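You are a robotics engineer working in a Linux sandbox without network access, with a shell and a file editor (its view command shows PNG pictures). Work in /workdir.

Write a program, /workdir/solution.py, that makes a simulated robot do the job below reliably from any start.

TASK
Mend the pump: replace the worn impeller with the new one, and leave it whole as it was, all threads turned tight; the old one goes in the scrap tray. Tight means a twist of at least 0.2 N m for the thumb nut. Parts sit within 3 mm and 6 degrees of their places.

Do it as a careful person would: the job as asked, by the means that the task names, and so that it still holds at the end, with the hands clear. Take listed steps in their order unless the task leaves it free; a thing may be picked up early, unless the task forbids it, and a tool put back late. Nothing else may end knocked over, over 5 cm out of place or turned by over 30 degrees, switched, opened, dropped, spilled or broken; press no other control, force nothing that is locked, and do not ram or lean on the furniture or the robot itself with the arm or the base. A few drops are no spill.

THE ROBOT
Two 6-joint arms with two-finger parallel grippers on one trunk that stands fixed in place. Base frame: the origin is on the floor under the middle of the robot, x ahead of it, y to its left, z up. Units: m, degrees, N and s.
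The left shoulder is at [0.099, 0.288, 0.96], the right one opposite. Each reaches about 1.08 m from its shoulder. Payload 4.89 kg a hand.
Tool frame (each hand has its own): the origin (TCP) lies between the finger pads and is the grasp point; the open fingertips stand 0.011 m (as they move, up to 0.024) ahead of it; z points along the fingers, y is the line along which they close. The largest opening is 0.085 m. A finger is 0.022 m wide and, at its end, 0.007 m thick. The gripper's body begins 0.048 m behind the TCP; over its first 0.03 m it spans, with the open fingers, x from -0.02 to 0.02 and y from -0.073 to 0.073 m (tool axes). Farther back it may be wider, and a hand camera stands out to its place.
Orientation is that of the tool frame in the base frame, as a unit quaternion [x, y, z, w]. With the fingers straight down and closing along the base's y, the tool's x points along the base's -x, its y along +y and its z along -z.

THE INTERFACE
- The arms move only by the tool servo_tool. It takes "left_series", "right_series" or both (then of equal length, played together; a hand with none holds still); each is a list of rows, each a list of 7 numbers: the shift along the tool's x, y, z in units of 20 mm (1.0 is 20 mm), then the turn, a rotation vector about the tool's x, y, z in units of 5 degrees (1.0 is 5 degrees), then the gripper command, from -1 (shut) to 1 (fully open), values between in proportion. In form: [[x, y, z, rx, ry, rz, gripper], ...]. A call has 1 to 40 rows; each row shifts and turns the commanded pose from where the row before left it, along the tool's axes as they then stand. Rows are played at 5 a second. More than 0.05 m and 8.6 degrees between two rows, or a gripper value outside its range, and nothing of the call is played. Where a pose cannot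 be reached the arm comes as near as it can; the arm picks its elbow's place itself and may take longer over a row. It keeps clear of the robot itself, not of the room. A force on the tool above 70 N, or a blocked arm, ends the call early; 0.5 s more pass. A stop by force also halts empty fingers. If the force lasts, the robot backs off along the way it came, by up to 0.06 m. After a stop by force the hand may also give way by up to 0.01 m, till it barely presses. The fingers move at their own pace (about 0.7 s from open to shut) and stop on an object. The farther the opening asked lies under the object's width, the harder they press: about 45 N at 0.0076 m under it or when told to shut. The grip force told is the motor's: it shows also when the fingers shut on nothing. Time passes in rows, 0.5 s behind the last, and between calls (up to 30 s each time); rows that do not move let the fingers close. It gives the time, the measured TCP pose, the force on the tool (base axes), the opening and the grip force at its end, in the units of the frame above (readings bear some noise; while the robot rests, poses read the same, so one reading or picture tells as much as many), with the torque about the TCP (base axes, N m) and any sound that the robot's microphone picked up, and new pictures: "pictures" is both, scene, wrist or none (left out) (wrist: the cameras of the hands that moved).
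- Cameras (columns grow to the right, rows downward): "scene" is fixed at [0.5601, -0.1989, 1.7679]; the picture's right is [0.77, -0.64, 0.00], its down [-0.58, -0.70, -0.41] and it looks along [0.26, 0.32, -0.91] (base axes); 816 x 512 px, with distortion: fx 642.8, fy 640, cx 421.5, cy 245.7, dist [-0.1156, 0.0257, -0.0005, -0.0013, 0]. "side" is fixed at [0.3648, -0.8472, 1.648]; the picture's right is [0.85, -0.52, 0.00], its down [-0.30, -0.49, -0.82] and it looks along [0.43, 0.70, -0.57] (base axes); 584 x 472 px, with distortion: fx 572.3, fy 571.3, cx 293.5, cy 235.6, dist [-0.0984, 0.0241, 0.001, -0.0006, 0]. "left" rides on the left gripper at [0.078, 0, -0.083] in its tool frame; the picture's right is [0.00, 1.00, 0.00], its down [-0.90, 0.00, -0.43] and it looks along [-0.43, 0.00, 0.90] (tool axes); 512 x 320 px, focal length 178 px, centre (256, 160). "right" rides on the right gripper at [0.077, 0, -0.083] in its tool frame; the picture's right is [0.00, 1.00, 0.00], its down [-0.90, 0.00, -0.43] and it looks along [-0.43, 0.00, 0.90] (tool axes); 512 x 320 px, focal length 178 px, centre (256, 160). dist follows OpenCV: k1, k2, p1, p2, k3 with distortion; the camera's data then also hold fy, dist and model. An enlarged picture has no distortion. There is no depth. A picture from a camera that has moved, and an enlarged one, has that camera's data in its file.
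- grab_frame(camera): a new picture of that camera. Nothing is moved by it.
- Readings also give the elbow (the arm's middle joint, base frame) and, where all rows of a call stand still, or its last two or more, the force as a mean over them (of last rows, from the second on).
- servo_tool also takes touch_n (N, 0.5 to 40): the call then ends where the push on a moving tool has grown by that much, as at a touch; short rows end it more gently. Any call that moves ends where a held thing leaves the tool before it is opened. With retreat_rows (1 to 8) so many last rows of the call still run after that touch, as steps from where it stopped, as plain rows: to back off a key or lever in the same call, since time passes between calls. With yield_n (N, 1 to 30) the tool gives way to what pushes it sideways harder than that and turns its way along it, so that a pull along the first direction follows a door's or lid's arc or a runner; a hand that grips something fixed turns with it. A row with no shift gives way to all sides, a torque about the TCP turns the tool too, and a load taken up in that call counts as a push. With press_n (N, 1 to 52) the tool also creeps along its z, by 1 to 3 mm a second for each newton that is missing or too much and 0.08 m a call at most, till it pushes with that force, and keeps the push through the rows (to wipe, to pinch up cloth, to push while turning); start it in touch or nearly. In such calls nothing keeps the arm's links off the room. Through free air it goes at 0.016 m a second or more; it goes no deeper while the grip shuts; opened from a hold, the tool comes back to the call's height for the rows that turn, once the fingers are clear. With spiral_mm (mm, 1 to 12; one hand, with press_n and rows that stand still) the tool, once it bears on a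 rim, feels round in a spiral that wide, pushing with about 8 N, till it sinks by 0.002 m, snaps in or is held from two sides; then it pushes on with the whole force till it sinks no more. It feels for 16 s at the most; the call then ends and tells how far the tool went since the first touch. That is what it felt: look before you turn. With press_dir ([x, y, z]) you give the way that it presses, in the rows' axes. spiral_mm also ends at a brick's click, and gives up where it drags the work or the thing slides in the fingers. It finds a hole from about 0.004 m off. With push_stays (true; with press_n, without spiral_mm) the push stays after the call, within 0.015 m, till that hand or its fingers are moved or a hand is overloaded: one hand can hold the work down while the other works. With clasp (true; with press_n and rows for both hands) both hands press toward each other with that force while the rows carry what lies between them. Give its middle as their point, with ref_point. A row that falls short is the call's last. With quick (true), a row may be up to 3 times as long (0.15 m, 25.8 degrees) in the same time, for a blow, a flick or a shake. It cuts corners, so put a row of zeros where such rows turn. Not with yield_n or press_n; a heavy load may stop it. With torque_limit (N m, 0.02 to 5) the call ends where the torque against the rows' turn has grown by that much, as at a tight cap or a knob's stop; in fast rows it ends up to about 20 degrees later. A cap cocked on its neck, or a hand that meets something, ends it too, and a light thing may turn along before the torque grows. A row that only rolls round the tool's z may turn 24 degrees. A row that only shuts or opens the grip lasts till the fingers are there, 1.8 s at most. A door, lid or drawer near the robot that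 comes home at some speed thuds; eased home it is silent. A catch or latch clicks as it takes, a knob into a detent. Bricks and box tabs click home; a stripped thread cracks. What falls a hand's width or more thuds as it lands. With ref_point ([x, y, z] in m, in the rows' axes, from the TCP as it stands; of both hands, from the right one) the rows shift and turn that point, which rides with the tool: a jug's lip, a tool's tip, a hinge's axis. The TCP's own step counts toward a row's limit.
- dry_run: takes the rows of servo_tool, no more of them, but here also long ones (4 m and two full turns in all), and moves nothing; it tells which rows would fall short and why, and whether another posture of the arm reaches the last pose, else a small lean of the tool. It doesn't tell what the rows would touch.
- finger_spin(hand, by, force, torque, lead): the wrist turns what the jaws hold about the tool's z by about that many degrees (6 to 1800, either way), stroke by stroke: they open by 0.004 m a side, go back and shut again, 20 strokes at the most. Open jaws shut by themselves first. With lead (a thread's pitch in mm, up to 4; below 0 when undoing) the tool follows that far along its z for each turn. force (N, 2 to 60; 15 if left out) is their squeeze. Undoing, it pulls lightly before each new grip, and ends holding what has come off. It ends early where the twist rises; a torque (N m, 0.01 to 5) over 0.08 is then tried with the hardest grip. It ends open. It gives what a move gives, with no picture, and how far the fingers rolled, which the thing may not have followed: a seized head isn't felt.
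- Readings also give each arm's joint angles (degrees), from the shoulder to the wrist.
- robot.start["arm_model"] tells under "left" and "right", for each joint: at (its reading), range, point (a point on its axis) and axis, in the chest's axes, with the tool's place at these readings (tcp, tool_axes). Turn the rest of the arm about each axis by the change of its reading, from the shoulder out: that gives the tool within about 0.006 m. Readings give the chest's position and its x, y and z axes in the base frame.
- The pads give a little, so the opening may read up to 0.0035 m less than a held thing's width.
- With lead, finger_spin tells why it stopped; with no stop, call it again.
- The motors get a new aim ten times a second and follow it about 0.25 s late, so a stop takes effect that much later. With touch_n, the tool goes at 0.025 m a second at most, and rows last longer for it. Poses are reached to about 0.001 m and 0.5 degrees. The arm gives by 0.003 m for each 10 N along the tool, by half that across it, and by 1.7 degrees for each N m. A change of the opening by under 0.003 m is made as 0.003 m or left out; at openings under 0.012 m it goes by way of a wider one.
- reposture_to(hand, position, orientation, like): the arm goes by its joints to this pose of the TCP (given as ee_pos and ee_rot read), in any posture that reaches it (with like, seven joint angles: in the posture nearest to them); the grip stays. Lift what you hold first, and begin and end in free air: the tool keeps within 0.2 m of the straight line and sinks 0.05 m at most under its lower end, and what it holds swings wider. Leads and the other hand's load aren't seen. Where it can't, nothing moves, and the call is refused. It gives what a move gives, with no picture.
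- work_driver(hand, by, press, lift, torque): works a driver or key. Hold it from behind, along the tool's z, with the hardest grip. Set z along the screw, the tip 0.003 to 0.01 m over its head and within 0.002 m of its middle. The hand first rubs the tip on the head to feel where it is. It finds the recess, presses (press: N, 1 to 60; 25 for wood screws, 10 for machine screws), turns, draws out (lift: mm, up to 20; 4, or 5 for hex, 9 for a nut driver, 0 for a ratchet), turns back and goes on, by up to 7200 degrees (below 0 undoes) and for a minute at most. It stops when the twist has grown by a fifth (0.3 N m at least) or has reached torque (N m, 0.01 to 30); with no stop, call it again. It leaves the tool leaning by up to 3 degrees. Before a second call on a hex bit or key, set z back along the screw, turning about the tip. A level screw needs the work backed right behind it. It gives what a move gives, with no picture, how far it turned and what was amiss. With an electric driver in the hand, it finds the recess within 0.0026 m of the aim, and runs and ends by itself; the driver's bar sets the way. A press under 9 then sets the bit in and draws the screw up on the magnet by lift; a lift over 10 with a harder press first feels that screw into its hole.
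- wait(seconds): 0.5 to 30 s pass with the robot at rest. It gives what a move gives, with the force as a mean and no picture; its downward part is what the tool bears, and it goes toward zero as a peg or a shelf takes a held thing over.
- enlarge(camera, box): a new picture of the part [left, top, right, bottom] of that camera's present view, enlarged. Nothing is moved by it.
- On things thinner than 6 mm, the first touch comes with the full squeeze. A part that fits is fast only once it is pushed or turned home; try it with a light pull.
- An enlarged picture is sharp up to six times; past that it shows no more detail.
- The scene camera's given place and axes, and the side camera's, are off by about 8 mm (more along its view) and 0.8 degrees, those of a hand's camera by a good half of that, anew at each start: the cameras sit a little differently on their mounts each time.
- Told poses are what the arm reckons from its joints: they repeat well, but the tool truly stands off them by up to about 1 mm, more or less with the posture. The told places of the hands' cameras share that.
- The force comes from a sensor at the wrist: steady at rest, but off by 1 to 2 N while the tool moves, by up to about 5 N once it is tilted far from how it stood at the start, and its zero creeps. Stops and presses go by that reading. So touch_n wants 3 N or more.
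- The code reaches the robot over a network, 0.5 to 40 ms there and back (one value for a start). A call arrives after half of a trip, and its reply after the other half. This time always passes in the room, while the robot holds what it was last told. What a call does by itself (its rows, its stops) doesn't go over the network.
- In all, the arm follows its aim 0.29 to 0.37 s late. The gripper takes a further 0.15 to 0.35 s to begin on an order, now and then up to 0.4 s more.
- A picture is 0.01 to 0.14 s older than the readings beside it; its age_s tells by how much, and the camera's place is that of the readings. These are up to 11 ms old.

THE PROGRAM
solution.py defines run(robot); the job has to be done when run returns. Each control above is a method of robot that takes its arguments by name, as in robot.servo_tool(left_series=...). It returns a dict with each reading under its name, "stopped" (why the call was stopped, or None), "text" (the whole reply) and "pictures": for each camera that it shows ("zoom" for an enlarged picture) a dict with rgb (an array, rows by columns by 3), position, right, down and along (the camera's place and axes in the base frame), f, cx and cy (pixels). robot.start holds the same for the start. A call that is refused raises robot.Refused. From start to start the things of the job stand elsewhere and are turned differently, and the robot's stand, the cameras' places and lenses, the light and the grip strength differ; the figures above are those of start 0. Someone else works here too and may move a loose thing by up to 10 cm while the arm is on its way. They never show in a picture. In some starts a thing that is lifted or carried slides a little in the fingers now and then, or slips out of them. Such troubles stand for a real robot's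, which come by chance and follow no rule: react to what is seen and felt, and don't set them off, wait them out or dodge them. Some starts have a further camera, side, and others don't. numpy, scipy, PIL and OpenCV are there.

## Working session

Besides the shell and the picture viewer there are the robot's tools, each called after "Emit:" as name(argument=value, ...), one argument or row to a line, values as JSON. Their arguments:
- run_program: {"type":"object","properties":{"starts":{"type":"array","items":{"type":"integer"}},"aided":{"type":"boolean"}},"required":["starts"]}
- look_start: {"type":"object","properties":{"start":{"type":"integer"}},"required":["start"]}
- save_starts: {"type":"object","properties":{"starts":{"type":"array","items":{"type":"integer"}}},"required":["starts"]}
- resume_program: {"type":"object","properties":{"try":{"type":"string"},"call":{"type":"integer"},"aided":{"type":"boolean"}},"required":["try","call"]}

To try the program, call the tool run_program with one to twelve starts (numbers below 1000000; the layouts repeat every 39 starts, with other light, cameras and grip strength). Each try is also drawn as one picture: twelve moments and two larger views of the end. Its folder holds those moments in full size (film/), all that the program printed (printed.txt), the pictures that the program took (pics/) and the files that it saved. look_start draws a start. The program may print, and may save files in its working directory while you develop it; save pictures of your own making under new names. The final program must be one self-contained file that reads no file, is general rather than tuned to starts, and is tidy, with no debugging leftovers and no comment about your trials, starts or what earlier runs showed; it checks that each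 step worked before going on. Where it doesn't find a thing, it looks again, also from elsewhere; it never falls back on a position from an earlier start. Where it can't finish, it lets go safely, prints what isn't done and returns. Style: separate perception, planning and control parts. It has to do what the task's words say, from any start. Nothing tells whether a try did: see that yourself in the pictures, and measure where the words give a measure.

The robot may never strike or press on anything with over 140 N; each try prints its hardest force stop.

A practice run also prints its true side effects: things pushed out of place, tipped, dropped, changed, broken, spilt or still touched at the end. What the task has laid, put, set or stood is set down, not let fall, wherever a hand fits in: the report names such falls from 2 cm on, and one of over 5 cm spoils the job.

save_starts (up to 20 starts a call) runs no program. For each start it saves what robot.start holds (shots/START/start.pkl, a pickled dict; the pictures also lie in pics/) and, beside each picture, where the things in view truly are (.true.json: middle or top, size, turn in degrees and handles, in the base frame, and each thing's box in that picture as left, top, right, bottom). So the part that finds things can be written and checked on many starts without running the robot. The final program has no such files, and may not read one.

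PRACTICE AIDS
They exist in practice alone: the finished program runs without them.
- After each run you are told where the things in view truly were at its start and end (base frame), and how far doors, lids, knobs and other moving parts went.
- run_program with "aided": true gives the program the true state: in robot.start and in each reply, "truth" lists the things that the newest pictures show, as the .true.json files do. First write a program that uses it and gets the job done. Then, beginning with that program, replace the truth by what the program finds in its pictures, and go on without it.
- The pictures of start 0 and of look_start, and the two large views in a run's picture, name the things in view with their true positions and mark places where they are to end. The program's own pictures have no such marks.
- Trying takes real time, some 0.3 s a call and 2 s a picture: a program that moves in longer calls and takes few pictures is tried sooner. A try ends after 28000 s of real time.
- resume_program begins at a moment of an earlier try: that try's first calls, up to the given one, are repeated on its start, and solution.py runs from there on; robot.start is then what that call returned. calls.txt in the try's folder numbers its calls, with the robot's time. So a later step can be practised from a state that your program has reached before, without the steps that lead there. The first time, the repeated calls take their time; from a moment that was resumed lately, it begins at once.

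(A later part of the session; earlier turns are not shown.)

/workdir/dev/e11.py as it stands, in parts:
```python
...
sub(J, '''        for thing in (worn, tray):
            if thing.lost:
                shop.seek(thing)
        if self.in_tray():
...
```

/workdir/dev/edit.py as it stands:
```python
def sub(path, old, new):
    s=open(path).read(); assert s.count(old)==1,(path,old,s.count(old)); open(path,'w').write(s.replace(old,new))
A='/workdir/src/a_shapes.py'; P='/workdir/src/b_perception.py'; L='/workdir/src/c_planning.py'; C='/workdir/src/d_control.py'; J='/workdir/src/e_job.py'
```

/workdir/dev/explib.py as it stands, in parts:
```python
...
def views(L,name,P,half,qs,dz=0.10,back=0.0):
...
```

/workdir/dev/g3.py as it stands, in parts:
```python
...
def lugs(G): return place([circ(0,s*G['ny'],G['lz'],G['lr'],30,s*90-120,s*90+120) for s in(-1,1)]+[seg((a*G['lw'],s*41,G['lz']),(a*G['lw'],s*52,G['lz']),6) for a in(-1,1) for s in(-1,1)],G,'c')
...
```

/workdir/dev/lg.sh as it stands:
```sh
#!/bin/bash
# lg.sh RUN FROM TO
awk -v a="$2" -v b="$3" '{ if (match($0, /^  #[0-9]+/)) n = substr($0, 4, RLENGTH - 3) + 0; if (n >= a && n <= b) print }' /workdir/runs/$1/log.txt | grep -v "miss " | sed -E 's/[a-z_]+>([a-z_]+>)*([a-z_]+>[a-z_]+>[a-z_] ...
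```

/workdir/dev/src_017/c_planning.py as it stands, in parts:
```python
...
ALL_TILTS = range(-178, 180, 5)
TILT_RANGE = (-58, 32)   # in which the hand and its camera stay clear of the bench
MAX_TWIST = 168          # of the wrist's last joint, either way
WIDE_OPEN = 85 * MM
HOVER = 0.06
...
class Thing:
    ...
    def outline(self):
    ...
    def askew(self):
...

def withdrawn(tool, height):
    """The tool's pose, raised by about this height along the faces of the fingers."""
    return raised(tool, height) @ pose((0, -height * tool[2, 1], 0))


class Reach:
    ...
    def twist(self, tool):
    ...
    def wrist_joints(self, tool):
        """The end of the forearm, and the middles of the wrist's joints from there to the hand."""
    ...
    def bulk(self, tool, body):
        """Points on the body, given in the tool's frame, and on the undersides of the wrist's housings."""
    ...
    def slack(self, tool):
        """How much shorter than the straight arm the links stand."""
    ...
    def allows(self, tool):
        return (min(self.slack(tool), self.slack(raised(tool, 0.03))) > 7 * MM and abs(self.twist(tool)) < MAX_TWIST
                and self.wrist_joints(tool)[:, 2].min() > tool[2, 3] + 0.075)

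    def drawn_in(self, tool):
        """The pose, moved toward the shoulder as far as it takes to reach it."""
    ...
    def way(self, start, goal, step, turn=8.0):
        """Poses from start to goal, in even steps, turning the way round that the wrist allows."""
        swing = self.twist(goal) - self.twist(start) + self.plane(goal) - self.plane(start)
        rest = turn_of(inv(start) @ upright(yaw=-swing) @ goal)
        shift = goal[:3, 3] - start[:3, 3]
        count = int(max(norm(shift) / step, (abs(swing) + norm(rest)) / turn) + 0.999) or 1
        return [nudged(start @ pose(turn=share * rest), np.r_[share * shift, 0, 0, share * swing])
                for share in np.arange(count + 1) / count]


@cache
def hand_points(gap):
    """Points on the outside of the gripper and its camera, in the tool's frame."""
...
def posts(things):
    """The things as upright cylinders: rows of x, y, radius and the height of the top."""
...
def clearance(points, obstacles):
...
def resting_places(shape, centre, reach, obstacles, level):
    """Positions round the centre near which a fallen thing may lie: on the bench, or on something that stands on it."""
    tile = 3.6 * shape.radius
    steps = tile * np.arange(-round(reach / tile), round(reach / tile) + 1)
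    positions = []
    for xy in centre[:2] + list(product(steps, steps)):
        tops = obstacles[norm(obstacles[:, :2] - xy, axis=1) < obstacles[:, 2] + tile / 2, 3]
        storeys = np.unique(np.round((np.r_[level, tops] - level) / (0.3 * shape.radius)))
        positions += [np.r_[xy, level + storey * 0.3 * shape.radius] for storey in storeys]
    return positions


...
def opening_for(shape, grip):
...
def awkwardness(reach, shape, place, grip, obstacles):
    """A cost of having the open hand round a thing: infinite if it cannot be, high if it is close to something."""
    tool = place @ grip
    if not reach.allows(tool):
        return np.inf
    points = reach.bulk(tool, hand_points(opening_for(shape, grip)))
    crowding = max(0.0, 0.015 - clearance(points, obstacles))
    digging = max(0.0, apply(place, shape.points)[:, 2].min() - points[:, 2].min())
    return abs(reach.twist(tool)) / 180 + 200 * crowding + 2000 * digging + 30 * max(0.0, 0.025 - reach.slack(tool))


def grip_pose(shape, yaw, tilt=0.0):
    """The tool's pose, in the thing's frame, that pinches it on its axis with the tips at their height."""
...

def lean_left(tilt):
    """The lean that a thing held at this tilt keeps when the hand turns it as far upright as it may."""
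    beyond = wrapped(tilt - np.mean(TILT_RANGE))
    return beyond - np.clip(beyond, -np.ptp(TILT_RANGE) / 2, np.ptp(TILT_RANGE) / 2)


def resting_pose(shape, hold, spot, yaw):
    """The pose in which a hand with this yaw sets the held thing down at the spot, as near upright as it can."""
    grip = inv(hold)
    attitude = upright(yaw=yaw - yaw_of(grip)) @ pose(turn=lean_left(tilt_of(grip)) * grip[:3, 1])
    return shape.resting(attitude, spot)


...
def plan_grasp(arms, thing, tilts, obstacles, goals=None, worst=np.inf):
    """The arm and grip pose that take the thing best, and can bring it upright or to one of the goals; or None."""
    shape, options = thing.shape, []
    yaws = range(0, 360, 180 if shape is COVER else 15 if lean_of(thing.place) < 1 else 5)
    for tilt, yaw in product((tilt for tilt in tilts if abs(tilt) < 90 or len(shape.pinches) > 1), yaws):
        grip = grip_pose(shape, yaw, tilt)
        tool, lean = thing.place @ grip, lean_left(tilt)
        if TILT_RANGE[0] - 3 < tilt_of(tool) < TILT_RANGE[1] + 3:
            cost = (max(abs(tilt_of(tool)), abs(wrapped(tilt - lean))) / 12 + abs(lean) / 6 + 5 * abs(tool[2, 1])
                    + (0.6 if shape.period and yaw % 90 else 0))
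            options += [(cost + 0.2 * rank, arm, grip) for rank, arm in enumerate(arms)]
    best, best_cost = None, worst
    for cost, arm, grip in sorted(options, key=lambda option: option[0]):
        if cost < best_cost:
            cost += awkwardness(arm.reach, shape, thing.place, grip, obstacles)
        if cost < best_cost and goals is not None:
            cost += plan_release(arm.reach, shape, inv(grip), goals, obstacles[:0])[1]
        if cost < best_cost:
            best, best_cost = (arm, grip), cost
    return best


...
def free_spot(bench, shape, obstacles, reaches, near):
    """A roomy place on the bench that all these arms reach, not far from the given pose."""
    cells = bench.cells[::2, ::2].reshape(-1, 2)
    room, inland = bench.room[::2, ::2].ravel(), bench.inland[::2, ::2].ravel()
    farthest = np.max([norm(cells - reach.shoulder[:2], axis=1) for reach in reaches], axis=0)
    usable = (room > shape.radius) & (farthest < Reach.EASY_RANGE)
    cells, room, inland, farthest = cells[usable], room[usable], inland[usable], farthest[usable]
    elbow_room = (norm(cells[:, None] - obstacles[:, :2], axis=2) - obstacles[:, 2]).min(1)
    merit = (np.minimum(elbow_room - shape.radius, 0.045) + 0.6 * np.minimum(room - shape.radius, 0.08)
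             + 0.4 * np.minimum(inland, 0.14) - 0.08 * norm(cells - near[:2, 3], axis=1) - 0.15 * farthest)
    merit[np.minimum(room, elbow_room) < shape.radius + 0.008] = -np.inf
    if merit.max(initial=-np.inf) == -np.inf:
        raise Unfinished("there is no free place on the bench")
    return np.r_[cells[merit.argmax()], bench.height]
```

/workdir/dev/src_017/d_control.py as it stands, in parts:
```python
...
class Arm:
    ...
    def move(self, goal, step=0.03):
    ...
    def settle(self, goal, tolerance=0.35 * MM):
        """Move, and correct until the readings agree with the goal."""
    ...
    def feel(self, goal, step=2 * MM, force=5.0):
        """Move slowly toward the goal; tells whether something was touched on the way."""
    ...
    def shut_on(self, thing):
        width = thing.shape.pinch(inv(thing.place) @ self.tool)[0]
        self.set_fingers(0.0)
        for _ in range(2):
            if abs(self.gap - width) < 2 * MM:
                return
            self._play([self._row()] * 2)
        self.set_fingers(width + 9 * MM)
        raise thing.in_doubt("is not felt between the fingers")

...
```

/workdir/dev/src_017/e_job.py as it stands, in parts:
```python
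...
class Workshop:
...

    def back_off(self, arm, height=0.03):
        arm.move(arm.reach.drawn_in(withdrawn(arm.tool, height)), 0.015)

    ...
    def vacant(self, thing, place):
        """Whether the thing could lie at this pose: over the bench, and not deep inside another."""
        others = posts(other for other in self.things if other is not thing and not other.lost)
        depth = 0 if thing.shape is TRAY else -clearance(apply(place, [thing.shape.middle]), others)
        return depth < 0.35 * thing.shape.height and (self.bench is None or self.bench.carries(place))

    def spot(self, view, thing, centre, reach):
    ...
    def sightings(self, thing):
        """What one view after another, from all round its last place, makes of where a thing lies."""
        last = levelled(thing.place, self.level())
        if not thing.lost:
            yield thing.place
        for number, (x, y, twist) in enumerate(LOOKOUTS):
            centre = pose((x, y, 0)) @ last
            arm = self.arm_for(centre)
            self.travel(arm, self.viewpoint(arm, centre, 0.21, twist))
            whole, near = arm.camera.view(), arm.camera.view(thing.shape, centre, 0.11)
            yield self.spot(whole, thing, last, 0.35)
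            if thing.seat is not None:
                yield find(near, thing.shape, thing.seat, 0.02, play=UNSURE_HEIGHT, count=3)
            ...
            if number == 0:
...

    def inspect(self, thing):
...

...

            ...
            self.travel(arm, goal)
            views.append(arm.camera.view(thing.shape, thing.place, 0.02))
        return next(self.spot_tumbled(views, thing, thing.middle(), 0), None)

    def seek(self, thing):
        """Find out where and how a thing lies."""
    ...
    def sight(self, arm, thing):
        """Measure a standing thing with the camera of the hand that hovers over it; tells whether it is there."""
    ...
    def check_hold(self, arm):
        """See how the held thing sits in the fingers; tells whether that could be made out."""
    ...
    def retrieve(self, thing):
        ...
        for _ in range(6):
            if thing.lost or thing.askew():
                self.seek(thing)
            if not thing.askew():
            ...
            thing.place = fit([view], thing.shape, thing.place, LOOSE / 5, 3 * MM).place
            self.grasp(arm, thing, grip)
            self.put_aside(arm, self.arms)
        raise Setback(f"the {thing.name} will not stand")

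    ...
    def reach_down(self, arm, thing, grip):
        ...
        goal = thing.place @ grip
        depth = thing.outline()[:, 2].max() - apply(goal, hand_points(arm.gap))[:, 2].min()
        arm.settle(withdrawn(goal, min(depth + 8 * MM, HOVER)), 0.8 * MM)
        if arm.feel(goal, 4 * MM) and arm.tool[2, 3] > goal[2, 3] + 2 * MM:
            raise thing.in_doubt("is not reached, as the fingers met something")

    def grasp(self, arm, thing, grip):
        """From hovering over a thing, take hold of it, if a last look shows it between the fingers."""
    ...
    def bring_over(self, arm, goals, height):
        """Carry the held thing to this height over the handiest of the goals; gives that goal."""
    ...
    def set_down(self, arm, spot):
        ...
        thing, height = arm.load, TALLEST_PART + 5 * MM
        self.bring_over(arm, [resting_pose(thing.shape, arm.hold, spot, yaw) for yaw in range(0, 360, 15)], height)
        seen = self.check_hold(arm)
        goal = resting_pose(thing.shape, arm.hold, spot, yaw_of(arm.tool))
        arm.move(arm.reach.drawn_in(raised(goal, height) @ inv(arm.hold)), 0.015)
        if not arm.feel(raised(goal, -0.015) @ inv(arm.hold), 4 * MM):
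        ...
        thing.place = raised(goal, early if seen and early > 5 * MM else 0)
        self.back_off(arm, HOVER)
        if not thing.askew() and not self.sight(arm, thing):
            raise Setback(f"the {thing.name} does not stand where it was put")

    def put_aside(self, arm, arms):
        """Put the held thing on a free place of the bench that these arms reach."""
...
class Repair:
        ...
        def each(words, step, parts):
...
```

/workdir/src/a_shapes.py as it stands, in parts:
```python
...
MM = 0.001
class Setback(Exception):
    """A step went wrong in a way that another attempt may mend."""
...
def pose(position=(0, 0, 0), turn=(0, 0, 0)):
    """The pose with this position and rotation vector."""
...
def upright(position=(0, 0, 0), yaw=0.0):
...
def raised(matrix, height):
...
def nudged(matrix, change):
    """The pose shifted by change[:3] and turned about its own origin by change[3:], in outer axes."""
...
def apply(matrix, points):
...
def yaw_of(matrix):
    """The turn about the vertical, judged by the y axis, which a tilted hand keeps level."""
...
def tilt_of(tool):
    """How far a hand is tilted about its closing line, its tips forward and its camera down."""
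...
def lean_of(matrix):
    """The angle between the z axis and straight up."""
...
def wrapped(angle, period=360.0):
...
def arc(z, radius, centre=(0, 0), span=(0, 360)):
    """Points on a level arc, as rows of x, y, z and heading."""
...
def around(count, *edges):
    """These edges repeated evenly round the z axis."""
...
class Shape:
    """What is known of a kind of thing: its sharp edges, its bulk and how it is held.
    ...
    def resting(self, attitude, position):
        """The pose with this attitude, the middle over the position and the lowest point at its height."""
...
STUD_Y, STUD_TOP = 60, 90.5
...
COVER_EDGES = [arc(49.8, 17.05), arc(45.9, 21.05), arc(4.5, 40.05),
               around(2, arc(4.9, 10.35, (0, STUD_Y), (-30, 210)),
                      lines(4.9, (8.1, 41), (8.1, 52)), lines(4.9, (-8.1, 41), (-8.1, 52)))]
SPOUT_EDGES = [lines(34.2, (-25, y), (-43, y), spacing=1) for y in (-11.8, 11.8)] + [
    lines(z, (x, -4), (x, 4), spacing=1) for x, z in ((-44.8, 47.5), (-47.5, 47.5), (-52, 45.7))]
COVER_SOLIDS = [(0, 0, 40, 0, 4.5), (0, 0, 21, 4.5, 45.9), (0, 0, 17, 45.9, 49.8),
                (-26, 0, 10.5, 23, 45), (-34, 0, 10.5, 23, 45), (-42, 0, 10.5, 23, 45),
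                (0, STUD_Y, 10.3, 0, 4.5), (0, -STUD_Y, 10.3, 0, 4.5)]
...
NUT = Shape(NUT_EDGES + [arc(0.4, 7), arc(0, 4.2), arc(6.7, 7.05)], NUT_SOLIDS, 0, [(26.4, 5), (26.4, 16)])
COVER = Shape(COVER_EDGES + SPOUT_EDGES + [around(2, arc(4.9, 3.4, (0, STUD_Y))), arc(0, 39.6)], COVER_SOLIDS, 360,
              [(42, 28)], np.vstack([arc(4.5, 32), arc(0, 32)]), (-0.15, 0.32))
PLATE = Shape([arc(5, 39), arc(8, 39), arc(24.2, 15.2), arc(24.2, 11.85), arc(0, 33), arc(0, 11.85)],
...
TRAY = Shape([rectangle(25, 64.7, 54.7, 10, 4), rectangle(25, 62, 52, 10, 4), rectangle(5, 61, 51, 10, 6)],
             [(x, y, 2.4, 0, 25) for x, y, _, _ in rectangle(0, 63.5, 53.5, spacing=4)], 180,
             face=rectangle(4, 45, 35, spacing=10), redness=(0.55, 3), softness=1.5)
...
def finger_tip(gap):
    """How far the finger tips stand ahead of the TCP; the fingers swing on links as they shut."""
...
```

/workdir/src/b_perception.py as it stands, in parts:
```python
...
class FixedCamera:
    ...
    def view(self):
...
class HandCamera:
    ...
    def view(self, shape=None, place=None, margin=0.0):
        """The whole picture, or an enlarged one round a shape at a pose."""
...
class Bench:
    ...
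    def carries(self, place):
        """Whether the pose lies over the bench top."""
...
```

```bash
cd /workdir && dev/lg.sh 017_start46 208 221 170 | grep -v miss; echo; dev/lg.sh 017_start47 84 102 170;  echo; dev/lg.sh 017_start43 419 436 170
```

```text
  #208 enlarge {'camera': 'left', 'box': [189, 139, 327, 225]} check_hold>view_of_load>view
      truth worn impeller [0.765, -0.018, 0.794] yaw -30.0 tilt 1 foot [0.78, 0.809]
    held WORN_IMPELLER at [ 2.6  0.  42.6] change [ 0.4  0.1 -0.4 -0.  -0.4 -0. ] share 0.70 (4.1s)
  #209 t426 l 2r  p[763.2 -19.1 822.2] yaw-30.0 lean173.1 j7 -8 gap17.9 F[0.1 0.3 0. ] Tz0.010 put_aside>set_down>move
  #210 t430 l 18r {'touch_n': 5.0} p[763.4 -19.3 767.2] yaw-30.0 lean173.1 j7 -8 gap17.9 F[ 0.8 -0.2  0.3] Tz0.010 put_aside>set_down>feel STOP row 17 (left hand): touch;
  #211 t431 l 1r  p[763.4 -19.3 767.1] yaw-30.0 lean173.1 j7 -8 gap34.5 F[ 0.5 -0.2 -0.3] Tz0.000 set_down>release>set_fingers
  #212 t433 l 5r  p[763.1 -18.7 827.1] yaw-30.0 lean173.1 j7 -8 gap34.5 F[ 0.1 -0.5 -0.7] Tz-0.010 set_down>back_off>move
  #213 enlarge {'camera': 'left', 'box': [200, 109, 314, 180]} set_down>sight>view
      truth worn impeller [0.766, -0.019, 0.739] yaw -31.0 tilt 0 foot [0.725, 0.753]
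    find WORN_IMPELLER guess [765.2 -20.  724.9   0.    0.   59.6] -> [765.  -20.5 724.9  -0.   -0.   59.5] share 0.88 (0.3s)
  #214 t434 r 1r  p[ 479.  -519.2 1040. ] yaw-31.4 lean179.8 j7 0 gap34.5 F[ 0.1 -1.6  0.9] Tz0.010 approach>hover>set_fingers
  #215 t439 l 18r  p[ 479.2  519.3 1040.4] yaw31.4 lean180.0 j7 -0 gap34.5 F[ 0.4  0.  -0.1] Tz0.020 rest>travel>move
  #216 t443 r 17r  p[763.8 -19.7 825.2] yaw59.3 lean179.7 j7 -39 gap34.5 F[ 0.  -1.4  0.5] Tz0.020 hover>travel>move
  #217 enlarge {'camera': 'right', 'box': [197, 118, 312, 190]} approach>sight>view
    find WORN_IMPELLER guess [765.  -20.5 724.9   0.    0.   59.5] -> [766.1 -21.  724.9  -0.    0.   59.5] share 0.86 (0.3s)
  #218 t445 r 4r  p[765.4 -21.2 783.7] yaw59.3 lean179.7 j7 -39 gap34.5 F[ 0.5 -0.8  0.4] Tz0.020 reach_down>settle>move
  #219 t447 r 5r {'touch_n': 5.0} p[765.5 -20.8 766.6] yaw59.3 lean179.7 j7 -39 gap34.5 F[ 0.9 -1.3  1. ] Tz0.030 grasp>reach_down>feel
  #220 enlarge {'camera': 'right', 'box': [191, 143, 320, 224]} take>grasp>view
      truth worn impeller [0.76, -0.093, 0.739] yaw -27.0 tilt 0 foot [0.725, 0.753]
    grasp WORN_IMPELLER [-0.5  0.  -0.  -0.2 -0.3  0.4] share 0.13
Setback: the worn impeller is not seen between the fingers.
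  #221 t448 r 1r  p[765.2 -21.  766.3] yaw59.4 lean179.7 j7 -40 gap43.7 F[ 0.3 -0.4  0.8] Tz0.030 recover>set_fingers

  #84 enlarge {'camera': 'left', 'box': [209, 124, 306, 185]} seek>inspect>view
    tumbled NUT 2 places -> (([943.9, 319.7, 733.8]), 'lean', 1, [0.01, -0.01, 1.0]) share [0.86, 0.89] (3.4s)
  #85 t181 l 1r  p[942.2 319.1 829.1] yaw-37.4 lean180.0 j7 -40 gap42.0 F[-0.2 -0.4 -0.5] Tz0.010 approach>hover>set_fingers
  #86 t183 l 6r  p[944.  319.4 813.8] yaw0.1 lean179.9 j7 -2 gap42.0 F[-0.6  0.2  0. ] Tz0.030 hover>travel>move
  #87 enlarge {'camera': 'left', 'box': [213, 132, 303, 188]} approach>sight>view
    find NUT guess [943.8 319.7 724.7   0.    0.    0.1] -> [943.8 319.3 724.7   0.    0.    0.1] share 0.80 (0.1s)
  #88 t184 l 4r  p[944.  319.3 773.9] yaw-0.0 lean179.9 j7 -2 gap42.0 F[-0.7 -0.7 -0.4] Tz0.010 reach_down>settle>move
  #89 t186 l 5r {'touch_n': 5.0} p[944.1 319.5 756.3] yaw-0.0 lean179.9 j7 -2 gap42.0 F[0.3 0.  1.4] Tz0.020 grasp>reach_down>feel STOP row 5 (left hand): touch; the comm
Setback: the first nut is not reached, as the fingers met something.
  #90 t188 l 1r  p[944.1 319.5 756.3] yaw-0.0 lean179.9 j7 -2 gap51.2 F[0.5 0.7 0.2] Tz0.030 recover>set_fingers
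  #91 t189 l 3r  p[943.8 319.3 785.9] yaw-0.0 lean179.9 j7 -2 gap51.2 F[ 0.9  0.2 -0.4] Tz-0.010 recover>back_off>move
Looking for the first nut.
  #92 t190 l 2r  p[943.9 319.6 798.6] yaw-0.0 lean179.9 j7 -2 gap51.2 F[-0.1  0.3 -0.5] Tz-0.010 sightings>travel>move
  #93 t192 l 5r  p[943.2 318.5 935.4] yaw2.3 lean179.6 j7 0 gap51.2 F[0.1 0.5 0.4] Tz0.000 sightings>travel>move
  #94 grab_frame {'camera': 'left'} seek>sightings>view
  #95 enlarge {'camera': 'left', 'box': [140, 55, 374, 200]} seek>sightings>view
    find NUT guess [943.8 319.3 724.7   0.    0.    0.1] -> [943.4 319.8 724.6   0.   -0.    0.1] share 0.80 (0.2s)
  #96 t194 l 1r  p[943.1 318.5 935.3] yaw2.3 lean179.6 j7 0 gap85.2 F[0.  0.4 0.3] Tz0.010 seek>inspect>set_fingers
  #97 t196 l 7r  p[942.9 319.5 801.3] yaw42.5 lean179.9 j7 40 gap85.2 F[-0.4 -0.4  0.1] Tz0.020 inspect>travel>move
  #98 enlarge {'camera': 'left', 'box': [202, 131, 313, 201]} seek>inspect>view
  #99 t197 l 2r  p[942.8 319.6 829.6] yaw42.3 lean179.9 j7 40 gap85.2 F[-0.5  0.4 -1. ] Tz0.010 inspect>travel>move
  #100 t200 l 12r  p[943.6 319.9 829.4] yaw-37.6 lean179.7 j7 -40 gap85.2 F[-0.4  0.4  0.1] Tz0.010 inspect>travel>move
  #101 enlarge {'camera': 'left', 'box': [209, 123, 306, 184]} seek>inspect>view
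    tumbled NUT 2 places -> (([944. , 319.4, 733.3]), 'lean', 0, [-0.0, -0.0, 1.0]) share [0.88, 0.82] (3.7s)
  #102 t206 l 1r  p[943.6 319.7 829.6] yaw-37.6 lean179.8 j7 -40 gap42.3 F[-0.2 -0.1 -0.6] Tz0.000 approach>hover>set_fingers

  #419 enlarge {'camera': 'right', 'box': [113, 43, 387, 215]} scrap>sight>view
    find TRAY guess [ 925.1 -116.6  724.7    0.     0.    58.4] -> [ 924.8 -116.5  724.7    0.     0.    58.5] share 1.00 (0.4s)
Done: put the worn impeller in the scrap tray.
  #420 t816 r 5r  p[ 780.7 -169.4  826.5] yaw-5.0 lean179.5 j7 14 gap34.4 F[ 0.5  0.  -0.7] Tz-0.020 hover>travel>move
  #421 enlarge {'camera': 'right', 'box': [192, 112, 310, 186]} approach>sight>view
    find NEW_IMPELLER guess [ 781.  -169.4  724.6    0.     0.    -5.2] -> [ 780.4 -166.9  724.7    0.    -0.    -7.1] share 0.86 (0.2s)
  #422 t818 r 4r  p[ 780.5 -166.5  784.5] yaw-7.1 lean179.8 j7 16 gap34.4 F[0.2 0.1 0. ] Tz-0.010 reach_down>settle>move
  #423 t820 r 5r {'touch_n': 5.0} p[ 780.8 -166.7  766. ] yaw-7.1 lean179.8 j7 16 gap34.4 F[-0.1 -0.2  0.4] Tz0.000 grasp>reach_down>feel
  #424 enlarge {'camera': 'right', 'box': [183, 136, 318, 220]} take>grasp>view
      truth new impeller [0.829, -0.207, 0.739] yaw -3.0 tilt 0 foot [0.725, 0.753]
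    grasp NEW_IMPELLER [ 0.2  0.1  0.2  0.3  0.3 -0.3] share 0.08
Setback: the new impeller is not seen between the fingers.
  #425 t821 r 1r  p[ 780.8 -166.6  765.9] yaw-7.1 lean179.8 j7 16 gap43.3 F[ 0.  -0.1  0.1] Tz0.000 recover>set_fingers
  #426 t822 r 3r  p[ 780.6 -166.8  795.8] yaw-7.1 lean179.8 j7 16 gap43.3 F[ 0.1 -0.2 -1.1] Tz-0.020 recover>back_off>move
Looking for the new impeller.
  #427 t823 r 2r  p[ 780.7 -166.6  800.2] yaw-7.1 lean179.8 j7 16 gap43.3 F[ 0.3 -0.3 -0.9] Tz-0.050 sightings>travel>move
  #428 t825 r 5r  p[ 780.2 -166.7  934.6] yaw9.1 lean179.9 j7 0 gap43.3 F[-0.1  0.1 -1.1] Tz-0.020 sightings>travel>move
  #429 grab_frame {'camera': 'right'} seek>sightings>view
  #430 enlarge {'camera': 'right', 'box': [122, 43, 383, 206]} seek>sightings>view
    find NEW_IMPELLER guess [ 780.4 -166.9  724.6    0.     0.    -7.1] -> [ 828.6 -205.9  724.4   -0.    -0.    -3.4] share 0.75 (1.2s)
  #431 t828 r 1r  p[ 780.2 -166.7  934.4] yaw9.1 lean179.9 j7 0 gap85.3 F[-0.1 -0.1 -1.2] Tz-0.020 seek>inspect>set_fingers
  #432 t830 r 6r  p[ 828.6 -205.6  788.3] yaw45.6 lean179.8 j7 -40 gap85.3 F[ 0.   0.  -0.2] Tz-0.010 inspect>travel>move
  #433 enlarge {'camera': 'right', 'box': [167, 114, 334, 219]} seek>inspect>view
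  #434 t833 r 11r  p[ 828.6 -205.5  788. ] yaw-34.0 lean179.7 j7 40 gap85.3 F[ 0.2  0.2 -0.5] Tz-0.010 inspect>travel>move
  #435 enlarge {'camera': 'right', 'box': [167, 115, 334, 219]} seek>inspect>view
    tumbled NEW_IMPELLER 1 places -> (([ 829. , -205.7,  737.5]), 'lean', 0, [-0.0, 0.0, 1.0]) share [0.83, 0.82] (4.6s)
  #436 t839 r 1r  p[ 828.6 -205.5  788. ] yaw-34.0 lean179.7 j7 40 gap34.9 F[ 0.   0.  -0.7] Tz-0.020 approach>hover>set_fingers
```

```bash
cd /workdir && dev/lg.sh 017_start41 153 190 200 | cut -c1-230; ls runs/017_start41/o1[5-7]*
```

```text
  #153 enlarge {'camera': 'left', 'box': [196, 131, 316, 206]} seek>inspect>view
    tumbled NUT 3 places -> (([753. , 326.9, 736. ]), 'lean', 42, [0.51, 0.44, 0.74]) share [0.93, 0.88] (2.3s)
The second nut lies tilted by 42 degrees.
  #154 t310 l 1r  p[753.2 327.8 788.5] yaw103.5 lean179.8 j7 100 gap42.4 F[ 0.7 -0.4  0.8] Tz-0.030 retrieve>hover>set_fingers
  #155 t311 l 2r  p[753.4 328.  804. ] yaw103.5 lean179.8 j7 100 gap42.4 F[ 0.6 -0.1  0.3] Tz-0.040 hover>travel>move
  #156 t314 l 12r  p[762.2 332.5 817.3] yaw42.4 lean159.4 j7 34 gap42.4 F[ 1.4 -0.1  1. ] Tz-0.090 hover>travel>move
  #157 enlarge {'camera': 'left', 'box': [213, 147, 299, 200]} take_off>retrieve>view
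    retrieve NUT [ 0.2  0.4 -0.2 -0.1 -0.2  0.2] share 0.94
  #158 t316 l 4r  p[761.4 333.6 784.8] yaw42.6 lean159.4 j7 34 gap42.4 F[ 1.9 -0.1  1.6] Tz-0.100 reach_down>settle>move
  #159 t318 l 7r {'touch_n': 5.0} p[761.4 334.8 756.6] yaw43.0 lean159.6 j7 34 gap42.4 F[0.9 0.3 1. ] Tz-0.050 grasp>reach_down>feel
  #160 enlarge {'camera': 'left', 'box': [211, 158, 300, 214]} retrieve>grasp>view
    grasp NUT [ 0.4 -0.1  0.2  0.3  0.  -0.2] share 0.97
  #161 t319 l 1r  p[761.4 334.8 756.5] yaw43.0 lean159.6 j7 34 gap26.8 F[1.  0.2 1.2] Tz-0.060 grasp>shut_on>set_fingers
  #162 t321 l 5r {'touch_n': 15} p[761.1 334.7 779.8] yaw43.0 lean159.6 j7 34 gap26.8 F[ 0.9 -0.1  0. ] Tz-0.070 grasp>lift>feel
  #163 t322 l 5r  p[761.2 334.6 883.4] yaw43.0 lean159.8 j7 34 gap26.8 F[ 0.7 -0.6  0. ] Tz-0.080 bring_over>travel>move
  #164 t324 l 14r  p[751.3 166.9 883.4] yaw14.3 lean178.9 j7 24 gap0.0 F[1.  0.6 0.7] Tz-0.020 bring_over>travel>move STOP row 7 (left hand): the held thing left the tool
Setback: the second nut slipped out of the fingers.
  #165 t326 l 1r  p[751.3 166.8 883.4] yaw14.1 lean178.9 j7 24 gap10.0 F[1.  0.4 1.1] Tz-0.010 recover>set_fingers ** heard: thud, thud
  #166 t327 l 3r  p[751.4 166.9 913.5] yaw14.1 lean178.9 j7 24 gap10.0 F[ 0.5 -0.3  0.4] Tz-0.030 recover>back_off>move
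Looking for the second nut.
  #167 t328 l 5r  p[745.4 166.1 935.1] yaw-9.9 lean179.7 j7 -0 gap10.0 F[ 0.6 -0.1  1.3] Tz-0.030 sightings>travel>move
  #168 grab_frame {'camera': 'left'} seek>sightings>view
      truth thumb nut [0.495, 0.12, 0.008] yaw -110.0 tilt 180 foot [0.0, 0.017]
  #169 enlarge {'camera': 'left', 'box': [139, 53, 372, 199]} seek>sightings>view
    find NUT guess [745.4 165.7 724.9   0.    0.  -28.8] -> None share 0.00 (0.2s)
    find NUT guess [835.5  99.7 800.9  -0.   -0.    0.2] -> None share 0.00 (0.1s)
    tumbled NUT 176 places -> (([733.9, 308.1, 737. ]), 'lean', 2, [0.04, 0.01, 1.0]) share [0.96] (4.6s)
  #170 t335 l 1r  p[745.4 166.1 935. ] yaw-9.9 lean179.7 j7 -0 gap85.2 F[ 0.8 -0.5  0.8] Tz-0.040 seek>inspect>set_fingers
  #171 t337 l 8r  p[733.6 308.3 830.2] yaw41.8 lean179.9 j7 40 gap85.2 F[ 0.5 -0.3  0.6] Tz-0.050 inspect>travel>move
  #172 t339 l 3r  p[733.7 308.2 788.9] yaw41.7 lean179.9 j7 40 gap85.2 F[-0.2 -0.1  0.6] Tz-0.030 inspect>travel>move
  #173 enlarge {'camera': 'left', 'box': [194, 132, 316, 208]} seek>inspect>view
  #174 t342 l 11r  p[733.7 308.2 789. ] yaw-38.1 lean179.9 j7 -40 gap85.2 F[ 0.5 -0.4  0.8] Tz-0.040 inspect>travel>move
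  #175 enlarge {'camera': 'left', 'box': [195, 132, 317, 208]} seek>inspect>view
    tumbled NUT 3 places -> (([733.1, 307.7, 739.2]), 'lean', 2, [0.02, 0.01, 1.0]) share [0.77, 0.21] (2.8s)
  #176 t346 l 1r  p[733.7 308.2 789. ] yaw-38.1 lean179.9 j7 -40 gap42.0 F[ 0.4 -0.4  0.8] Tz-0.040 approach>hover>set_fingers
  #177 t347 l 2r  p[733.7 308.2 800.5] yaw-38.1 lean179.9 j7 -40 gap42.0 F[ 1.  -0.7  0.8] Tz-0.050 hover>travel>move
  #178 t349 l 6r  p[733.  307.  820.1] yaw-0.1 lean179.7 j7 -2 gap42.0 F[0.5 0.  0.1] Tz-0.030 hover>travel>move
  #179 enlarge {'camera': 'left', 'box': [211, 128, 301, 184]} approach>sight>view
    find NUT guess [732.9 307.6 730.4   0.    0.    0. ] -> [732.8 309.6 730.4   0.    0.    0. ] share 0.80 (0.1s)
  #180 t351 l 4r  p[732.5 309.3 778.4] yaw0.3 lean180.0 j7 -2 gap42.0 F[0.8 0.2 1.1] Tz-0.030 reach_down>settle>move
  #181 t352 l 5r {'touch_n': 5.0} p[732.4 309.2 759.7] yaw-0.1 lean180.0 j7 -2 gap42.0 F[0.8 0.5 1.5] Tz-0.030 grasp>reach_down>feel
  #182 enlarge {'camera': 'left', 'box': [208, 162, 305, 223]} take>grasp>view
    grasp NUT [-0.1  0.3 -0.7  0.2 -0.2 -0. ] share 0.60
  #183 t354 l 1r  p[732.4 309.1 759.8] yaw-0.1 lean180.0 j7 -2 gap26.4 F[1.  0.1 1.8] Tz-0.030 grasp>shut_on>set_fingers
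  #184 t356 l 5r {'touch_n': 15} p[732.  309.3 783.7] yaw-0.1 lean180.0 j7 -2 gap26.4 F[0.6 0.4 0.9] Tz-0.060 grasp>lift>feel
  #185 t357 l 2r  p[731.7 309.4 810.6] yaw-0.1 lean180.0 j7 -2 gap26.4 F[ 0.9  0.2 -1. ] Tz-0.050 bring_over>travel>move
  #186 t360 l 12r  p[744.5  -0.4 808.6] yaw-15.1 lean179.9 j7 7 gap0.0 F[0.8 0.3 0.6] Tz-0.030 bring_over>travel>move STOP row 12 (left hand): the held thing left the tool
Setback: the second nut slipped out of the fingers.
  #187 t361 l 1r  p[744.5  -0.4 808.6] yaw-15.1 lean179.9 j7 7 gap10.0 F[0.7 0.1 0.7] Tz-0.030 recover>set_fingers
  #188 t362 l 3r  p[744.3  -0.4 838.6] yaw-15.1 lean179.9 j7 7 gap10.0 F[ 0.1 -0.7  0.3] Tz-0.070 recover>back_off>move
Looking for the second nut.
  #189 t364 l 4r  p[744.6  -0.6 935.4] yaw-21.8 lean179.9 j7 0 gap10.0 F[ 1.1 -0.2  1.2] Tz-0.060 sightings>travel>move
  #190 grab_frame {'camera': 'left'} seek>sightings>view
      truth thumb nut [0.748, -0.002, 0.733] yaw 167.0 tilt 0 foot [0.725, 0.742]
runs/017_start41/o153_031_tumbledNUT.jpg
runs/017_start41/o153_032_tumbledNUT.jpg
runs/017_start41/o157_033_retrieveNUT.jpg
runs/017_start41/o160_034_graspNUT.jpg
runs/017_start41/o169_035_NUT.jpg
runs/017_start41/o169_036_NUT.jpg
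runs/017_start41/o169_037_tumbledNUT.jpg
runs/017_start41/o175_038_tumbledNUT.jpg
runs/017_start41/o175_039_tumbledNUT.jpg
runs/017_start41/o179_040_NUT.jpg
```

```bash
cd /workdir/dev && cat > e15.py <<'E'
from edit import *
# shapes
sub(A,'''COVER = Shape(COVER_EDGES + SPOUT_EDGES + [around(2, arc(4.9, 3.4, (0, STUD_Y))), arc(0, 39.6)], COVER_SOLIDS, 360,
              [(42, 28)], np.vstack([arc(4.5, 32), arc(0, 32)]), (-0.15, 0.32))''',
'''COVER = Shape(COVER_EDGES + SPOUT_EDGES + [around(2, arc(4.9, 3.4, (0, STUD_Y))), arc(0, 39.6), arc(0, 16.7)],
              COVER_SOLIDS, 360, [(42, 28), (80, 15)], np.vstack([arc(4.5, 32), arc(0, 32)]), (-0.15, 0.32))''')
# planning
sub(L,'''TILT_RANGE = (-58, 32)   # in which the hand and its camera stay clear of the bench
''','''TILT_RANGE = (-62, 48)   # of the hand against the vertical
''')
sub(L,'''def withdrawn(tool, height):
    """The tool's pose, raised by about this height along the faces of the fingers."""
    return raised(tool, height) @ pose((0, -height * tool[2, 1], 0))
''','''def withdrawn(tool, distance):
    return tool @ pose((0, 0, -distance))
''')
sub(L,'''        return (min(self.slack(tool), self.slack(raised(tool, 0.03))) > 7 * MM and abs(self.twist(tool)) < MAX_TWIST
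                and self.wrist_joints(tool)[:, 2].min() > tool[2, 3] + 0.075)
''','''        return (min(self.slack(tool), self.slack(withdrawn(tool, 0.03))) > 7 * MM and abs(self.twist(tool)) < MAX_TWIST
                and self.wrist_joints(tool)[:, 2].min() > tool[2, 3] + 0.06)
''')
sub(L,'''        """Poses from start to goal, in even steps, turning the way round that the wrist allows."""
''','''        """Poses from start to goal, in even steps and within reach, turning the way round that the wrist allows."""
''')
sub(L,'''        count = int(max(norm(shift) / step, (abs(swing) + norm(rest)) / turn) + 0.999) or 1
        return [nudged(start @ pose(turn=share * rest), np.r_[share * shift, 0, 0, share * swing])
                for share in np.arange(count + 1) / count]
''','''        count = int(max(norm(shift) / step, (abs(swing) + norm(rest)) / turn) + 0.999) or 1
        between = [self.drawn_in(nudged(start @ pose(turn=share * rest), np.r_[share * shift, 0, 0, share * swing]))
                   for share in np.arange(1, count) / count]
        way = [start, *between, goal]
        longest = norm(np.diff([each[:3, 3] for each in way], axis=0), axis=1).max()
        return way if longest < 0.048 else self.way(start, goal, step / 2, turn / 2)
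''')
sub(L,'''        storeys = np.unique(np.round((np.r_[level, tops] - level) / (0.3 * shape.radius)))
''','''        heights = np.r_[level, tops, tops - shape.radius].clip(level) - level
        storeys = np.unique(np.round(heights / (0.3 * shape.radius)))
''')
sub(L,'''    """Positions round the centre near which a fallen thing may lie: on the bench, or on something that stands on it."""''',
'''    """Positions round the centre near which a fallen thing may lie: on the bench, or on or against an obstacle."""''')
sub(L,'''    points = reach.bulk(tool, hand_points(opening_for(shape, grip)))
''','''    body = hand_points(opening_for(shape, grip))
    points = np.vstack([reach.bulk(tool, body), reach.bulk(withdrawn(tool, HOVER), body)])
''')
sub(L,'''def lean_left(tilt):
    """The lean that a thing held at this tilt keeps when the hand turns it as far upright as it may."""
    beyond = wrapped(tilt - np.mean(TILT_RANGE))
    return beyond - np.clip(beyond, -np.ptp(TILT_RANGE) / 2, np.ptp(TILT_RANGE) / 2)


def resting_pose(shape, hold, spot, yaw):
    """The pose in which a hand with this yaw sets the held thing down at the spot, as near upright as it can."""
    grip = inv(hold)
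    attitude = upright(yaw=yaw - yaw_of(grip)) @ pose(turn=lean_left(tilt_of(grip)) * grip[:3, 1])
    return shape.resting(attitude, spot)
''','''def grips(shape, tilts, spacing):
    """Grip poses at these tilts from all round the thing, and how far each is turned from its best side."""
    for tilt, yaw in product(tilts, range(0, 360, spacing)):
        grip = grip_pose(shape, yaw, tilt)
        x, _, z = apply(inv(grip), shape.points).T
        meets_palm = ((abs(x) < 0.024) & (z < -0.044)).any()
        meets_lugs = shape is COVER and yaw % 180 != (0 if abs(tilt) < 90 else 90)
        if not meets_palm and not meets_lugs:
            yield grip, tilt, yaw


def righted(shape, grip):
    """The most upright attitude in which a thing held so can be set down with the hand clear of the bench."""
    body = hand_points(WIDE_OPEN)
    body = apply(grip, body[body[:, 2] < -0.045])
    for lean in sorted(range(-180, 180, 2), key=abs):
        attitude = pose(turn=lean * grip[:3, 1])
        if (TILT_RANGE[0] < tilt_of(attitude @ grip) < TILT_RANGE[1]
                and apply(attitude, body)[:, 2].min() > apply(attitude, shape.points)[:, 2].min() + 8 * MM):
            return attitude
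    return upright()


def resting_poses(shape, hold, spot, yaws):
    """The poses in which a hand with these yaws sets the held thing down at the spot, as near upright as it can."""
    attitude = upright(yaw=-yaw_of(inv(hold))) @ righted(shape, inv(hold))
    return [shape.resting(upright(yaw=yaw) @ attitude, spot) for yaw in yaws]
''')
sub(L,'''    shape, options = thing.shape, []
    yaws = range(0, 360, 180 if shape is COVER else 15 if lean_of(thing.place) < 1 else 5)
    for tilt, yaw in product((tilt for tilt in tilts if abs(tilt) < 90 or len(shape.pinches) > 1), yaws):
        grip = grip_pose(shape, yaw, tilt)
        tool, lean = thing.place @ grip, lean_left(tilt)
        if TILT_RANGE[0] - 3 < tilt_of(tool) < TILT_RANGE[1] + 3:
            cost = (max(abs(tilt_of(tool)), abs(wrapped(tilt - lean))) / 12 + abs(lean) / 6 + 5 * abs(tool[2, 1])
                    + (0.6 if shape.period and yaw % 90 else 0))
            options += [(cost + 0.2 * rank, arm, grip) for rank, arm in enumerate(arms)]
''','''    shape, options = thing.shape, []
    for tilt in tilts:
        choices = grips(shape, tilt, 15 if lean_of(thing.place) < 1 else 5)
        attitude = righted(shape, choices[0]) if choices else None
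        for grip in choices:
            tool = thing.place @ grip
            if TILT_RANGE[0] < tilt_of(tool) < TILT_RANGE[1]:
                cost = (max(abs(tilt_of(tool)), abs(tilt_of(attitude @ choices[0]))) / 12 + lean_of(attitude) / 6
                        + 5 * abs(tool[2, 1]) + (0.6 if shape.period and round(yaw_of(grip)) % 90 else 0))
                options += [(cost + 0.2 * rank, arm, grip) for rank, arm in enumerate(arms)]
''')
sub(L,'''def grips(shape, tilts, spacing):
    """Grip poses at these tilts from all round the thing, and how far each is turned from its best side."""
    for tilt, yaw in product(tilts, range(0, 360, spacing)):
        grip = grip_pose(shape, yaw, tilt)
        x, _, z = apply(inv(grip), shape.points).T
        meets_palm = ((abs(x) < 0.024) & (z < -0.044)).any()
        meets_lugs = shape is COVER and yaw % 180 != (0 if abs(tilt) < 90 else 90)
        if not meets_palm and not meets_lugs:
            yield grip, tilt, yaw
''','''def grips(shape, tilt, spacing):
    """Grip poses at this tilt from all round the thing. The cover is taken across its spout, or between its lugs."""
    def clear_of_palm(grip):
        x, _, z = apply(inv(grip), shape.points).T
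        return ((abs(x) > 0.024) | (z > -0.044)).all()

    yaws = range(0, 360, spacing) if shape is not COVER else (0, 180) if abs(tilt) < 90 else (90, 270)
    return list(filter(clear_of_palm, (grip_pose(shape, yaw, tilt) for yaw in yaws)))
''')
sub(L,'''0.4 * np.minimum(inland, 0.14)''','''0.4 * np.minimum(inland, 0.21)''')
# control
sub(C,'''            if abs(self.gap - width) < 2 * MM:''','''            if -3.5 * MM < self.gap - width < 2 * MM:''')
# job
sub(J,'''        """Whether the thing could lie at this pose: over the bench, and not deep inside another."""
        others = posts(other for other in self.things if other is not thing and not other.lost)
        depth = 0 if thing.shape is TRAY else -clearance(apply(place, [thing.shape.middle]), others)
        return depth < 0.35 * thing.shape.height and (self.bench is None or self.bench.carries(place))
''','''        """Whether the thing could lie at this pose: over the bench, and not where its like is known to lie."""
        middle = apply(place, thing.shape.middle)
        taken = any(norm(other.middle() - middle) < other.shape.radius for other in self.things
                    if other is not thing and not other.lost and other.shape.radius == thing.shape.radius)
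        return not taken and (self.bench is None or self.bench.carries(place))
''')
sub(J,'''        if not thing.lost:
            yield thing.place
''','')
sub(J,'''            views.append(arm.camera.view(thing.shape, thing.place, 0.02))''','''            views.append(arm.camera.view(thing.shape, thing.place, thing.shape.radius + 0.01))''')
sub(J,'''            if thing.lost or thing.askew():
                self.seek(thing)''','''            if thing.lost:
                self.seek(thing)''')
sub(J,'''            self.grasp(arm, thing, grip)
            self.put_aside(arm, self.arms)
        raise Setback(f"the {thing.name} will not stand")''','''            self.grasp(arm, thing, grip)
            self.put_aside(arm, [arm])
        raise Setback(f"the {thing.name} will not stand")''')
sub(J,'''        depth = thing.outline()[:, 2].max() - apply(goal, hand_points(arm.gap))[:, 2].min()
        arm.settle(withdrawn(goal, min(depth + 8 * MM, HOVER)), 0.8 * MM)
        if arm.feel(goal, 4 * MM) and arm.tool[2, 3] > goal[2, 3] + 2 * MM:
''','''        depth = finger_tip(arm.gap) - apply(inv(grip), thing.shape.points)[:, 2].min()
        arm.settle(arm.reach.drawn_in(withdrawn(goal, min(depth + 8 * MM, HOVER))), 0.8 * MM)
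        if arm.feel(goal, 4 * MM) and norm(arm.tool[:3, 3] - goal[:3, 3]) > 4 * MM:
''')
sub(J,'''        self.bring_over(arm, [resting_pose(thing.shape, arm.hold, spot, yaw) for yaw in range(0, 360, 15)], height)
        seen = self.check_hold(arm)
        goal = resting_pose(thing.shape, arm.hold, spot, yaw_of(arm.tool))
''','''        goals = resting_poses(thing.shape, arm.hold, spot, range(0, 360, 15))
        if thing.shape is COVER:   # the wrist could not turn it to its seat from all the way round
            goals = [goal for goal in goals if goal[:3, 0] @ thing.seat[:3, 0] > -0.5]
        self.bring_over(arm, goals, height)
        seen = self.check_hold(arm)
        goal, = resting_poses(thing.shape, arm.hold, spot, [yaw_of(arm.tool)])
''')
sub(J,'''        self.back_off(arm, HOVER)
        if not thing.askew() and not self.sight(arm, thing):
            raise Setback(f"the {thing.name} does not stand where it was put")
''','''        thing.lost = thing.askew()
        self.back_off(arm, HOVER)
        if not thing.lost and not self.sight(arm, thing):
            raise Setback(f"the {thing.name} does not stand where it was put")
''')
sub(J,'''    def back_off(self, arm, height=0.03):
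        arm.move(arm.reach.drawn_in(withdrawn(arm.tool, height)), 0.015)''','''    def back_off(self, arm, distance=0.03):
        arm.move(arm.reach.drawn_in(withdrawn(arm.tool, distance)), 0.015)''')
E
python3 e15.py && cat t16.py | head -40; cat names.py | head -30
```

```text
from t7 import *
R=[]
for f in sorted(glob.glob('/workdir/runs/01[36]_*/v*find_PLATE.pkl')):
    d=load(f); v=d['view']; p=d['result']
    if p is None: continue
    face=PLATE.face[PLATE.shows(PLATE.face,p,v.frame[:3,3])]
    c=sample(v.image,v.project(apply(p,face))[None])[0]
    R.append(np.median(np.log((c[:,0]+8)/(c[:,1]+8))))
print(len(R),np.sort(R))
"""poor man's pyflakes: undefined and unused global names, unused attributes"""
import ast, builtins, glob, re, symtable
src=''.join(open(f).read() for f in sorted(glob.glob('/workdir/src/[a-z]_*.py')))
top=symtable.symtable(src,'s','exec'); defined={s.get_name() for s in top.get_symbols() if s.is_assigned() or s.is_imported() or s.is_namespace()}
def walk(t):
    for s in t.get_symbols():
        if s.is_global() and s.is_referenced() and s.get_name() not in defined and not hasattr(builtins,s.get_name()): print('undefined',s.get_name(),'in',t.get_name())
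        if t.get_type()=='function' and s.is_local() and not s.is_referenced() and not s.get_name().startswith(('_','.')) and s.get_name()!='self' and not any(s.get_name() in [x.get_name() for x in c.get_symbols()] for c in t.get_children()): print('unused local',s.get_name(),'in',t.get_name())
    for c in t.get_children(): walk(c)
walk(top)
tree=ast.parse(src)
names=defined|{n.name for n in ast.walk(tree) if isinstance(n,ast.FunctionDef)}|{n.attr for n in ast.walk(tree) if isinstance(n,ast.Attribute) and isinstance(n.ctx,ast.Store)}
for n in sorted(names):
    if len(re.findall(r'\b'+n+r'\b',src))<2: print('unused',n)
for i,l in enumerate(src.splitlines()):
    if len(l)>120: print('long',i+1,len(l),l[:60])
```

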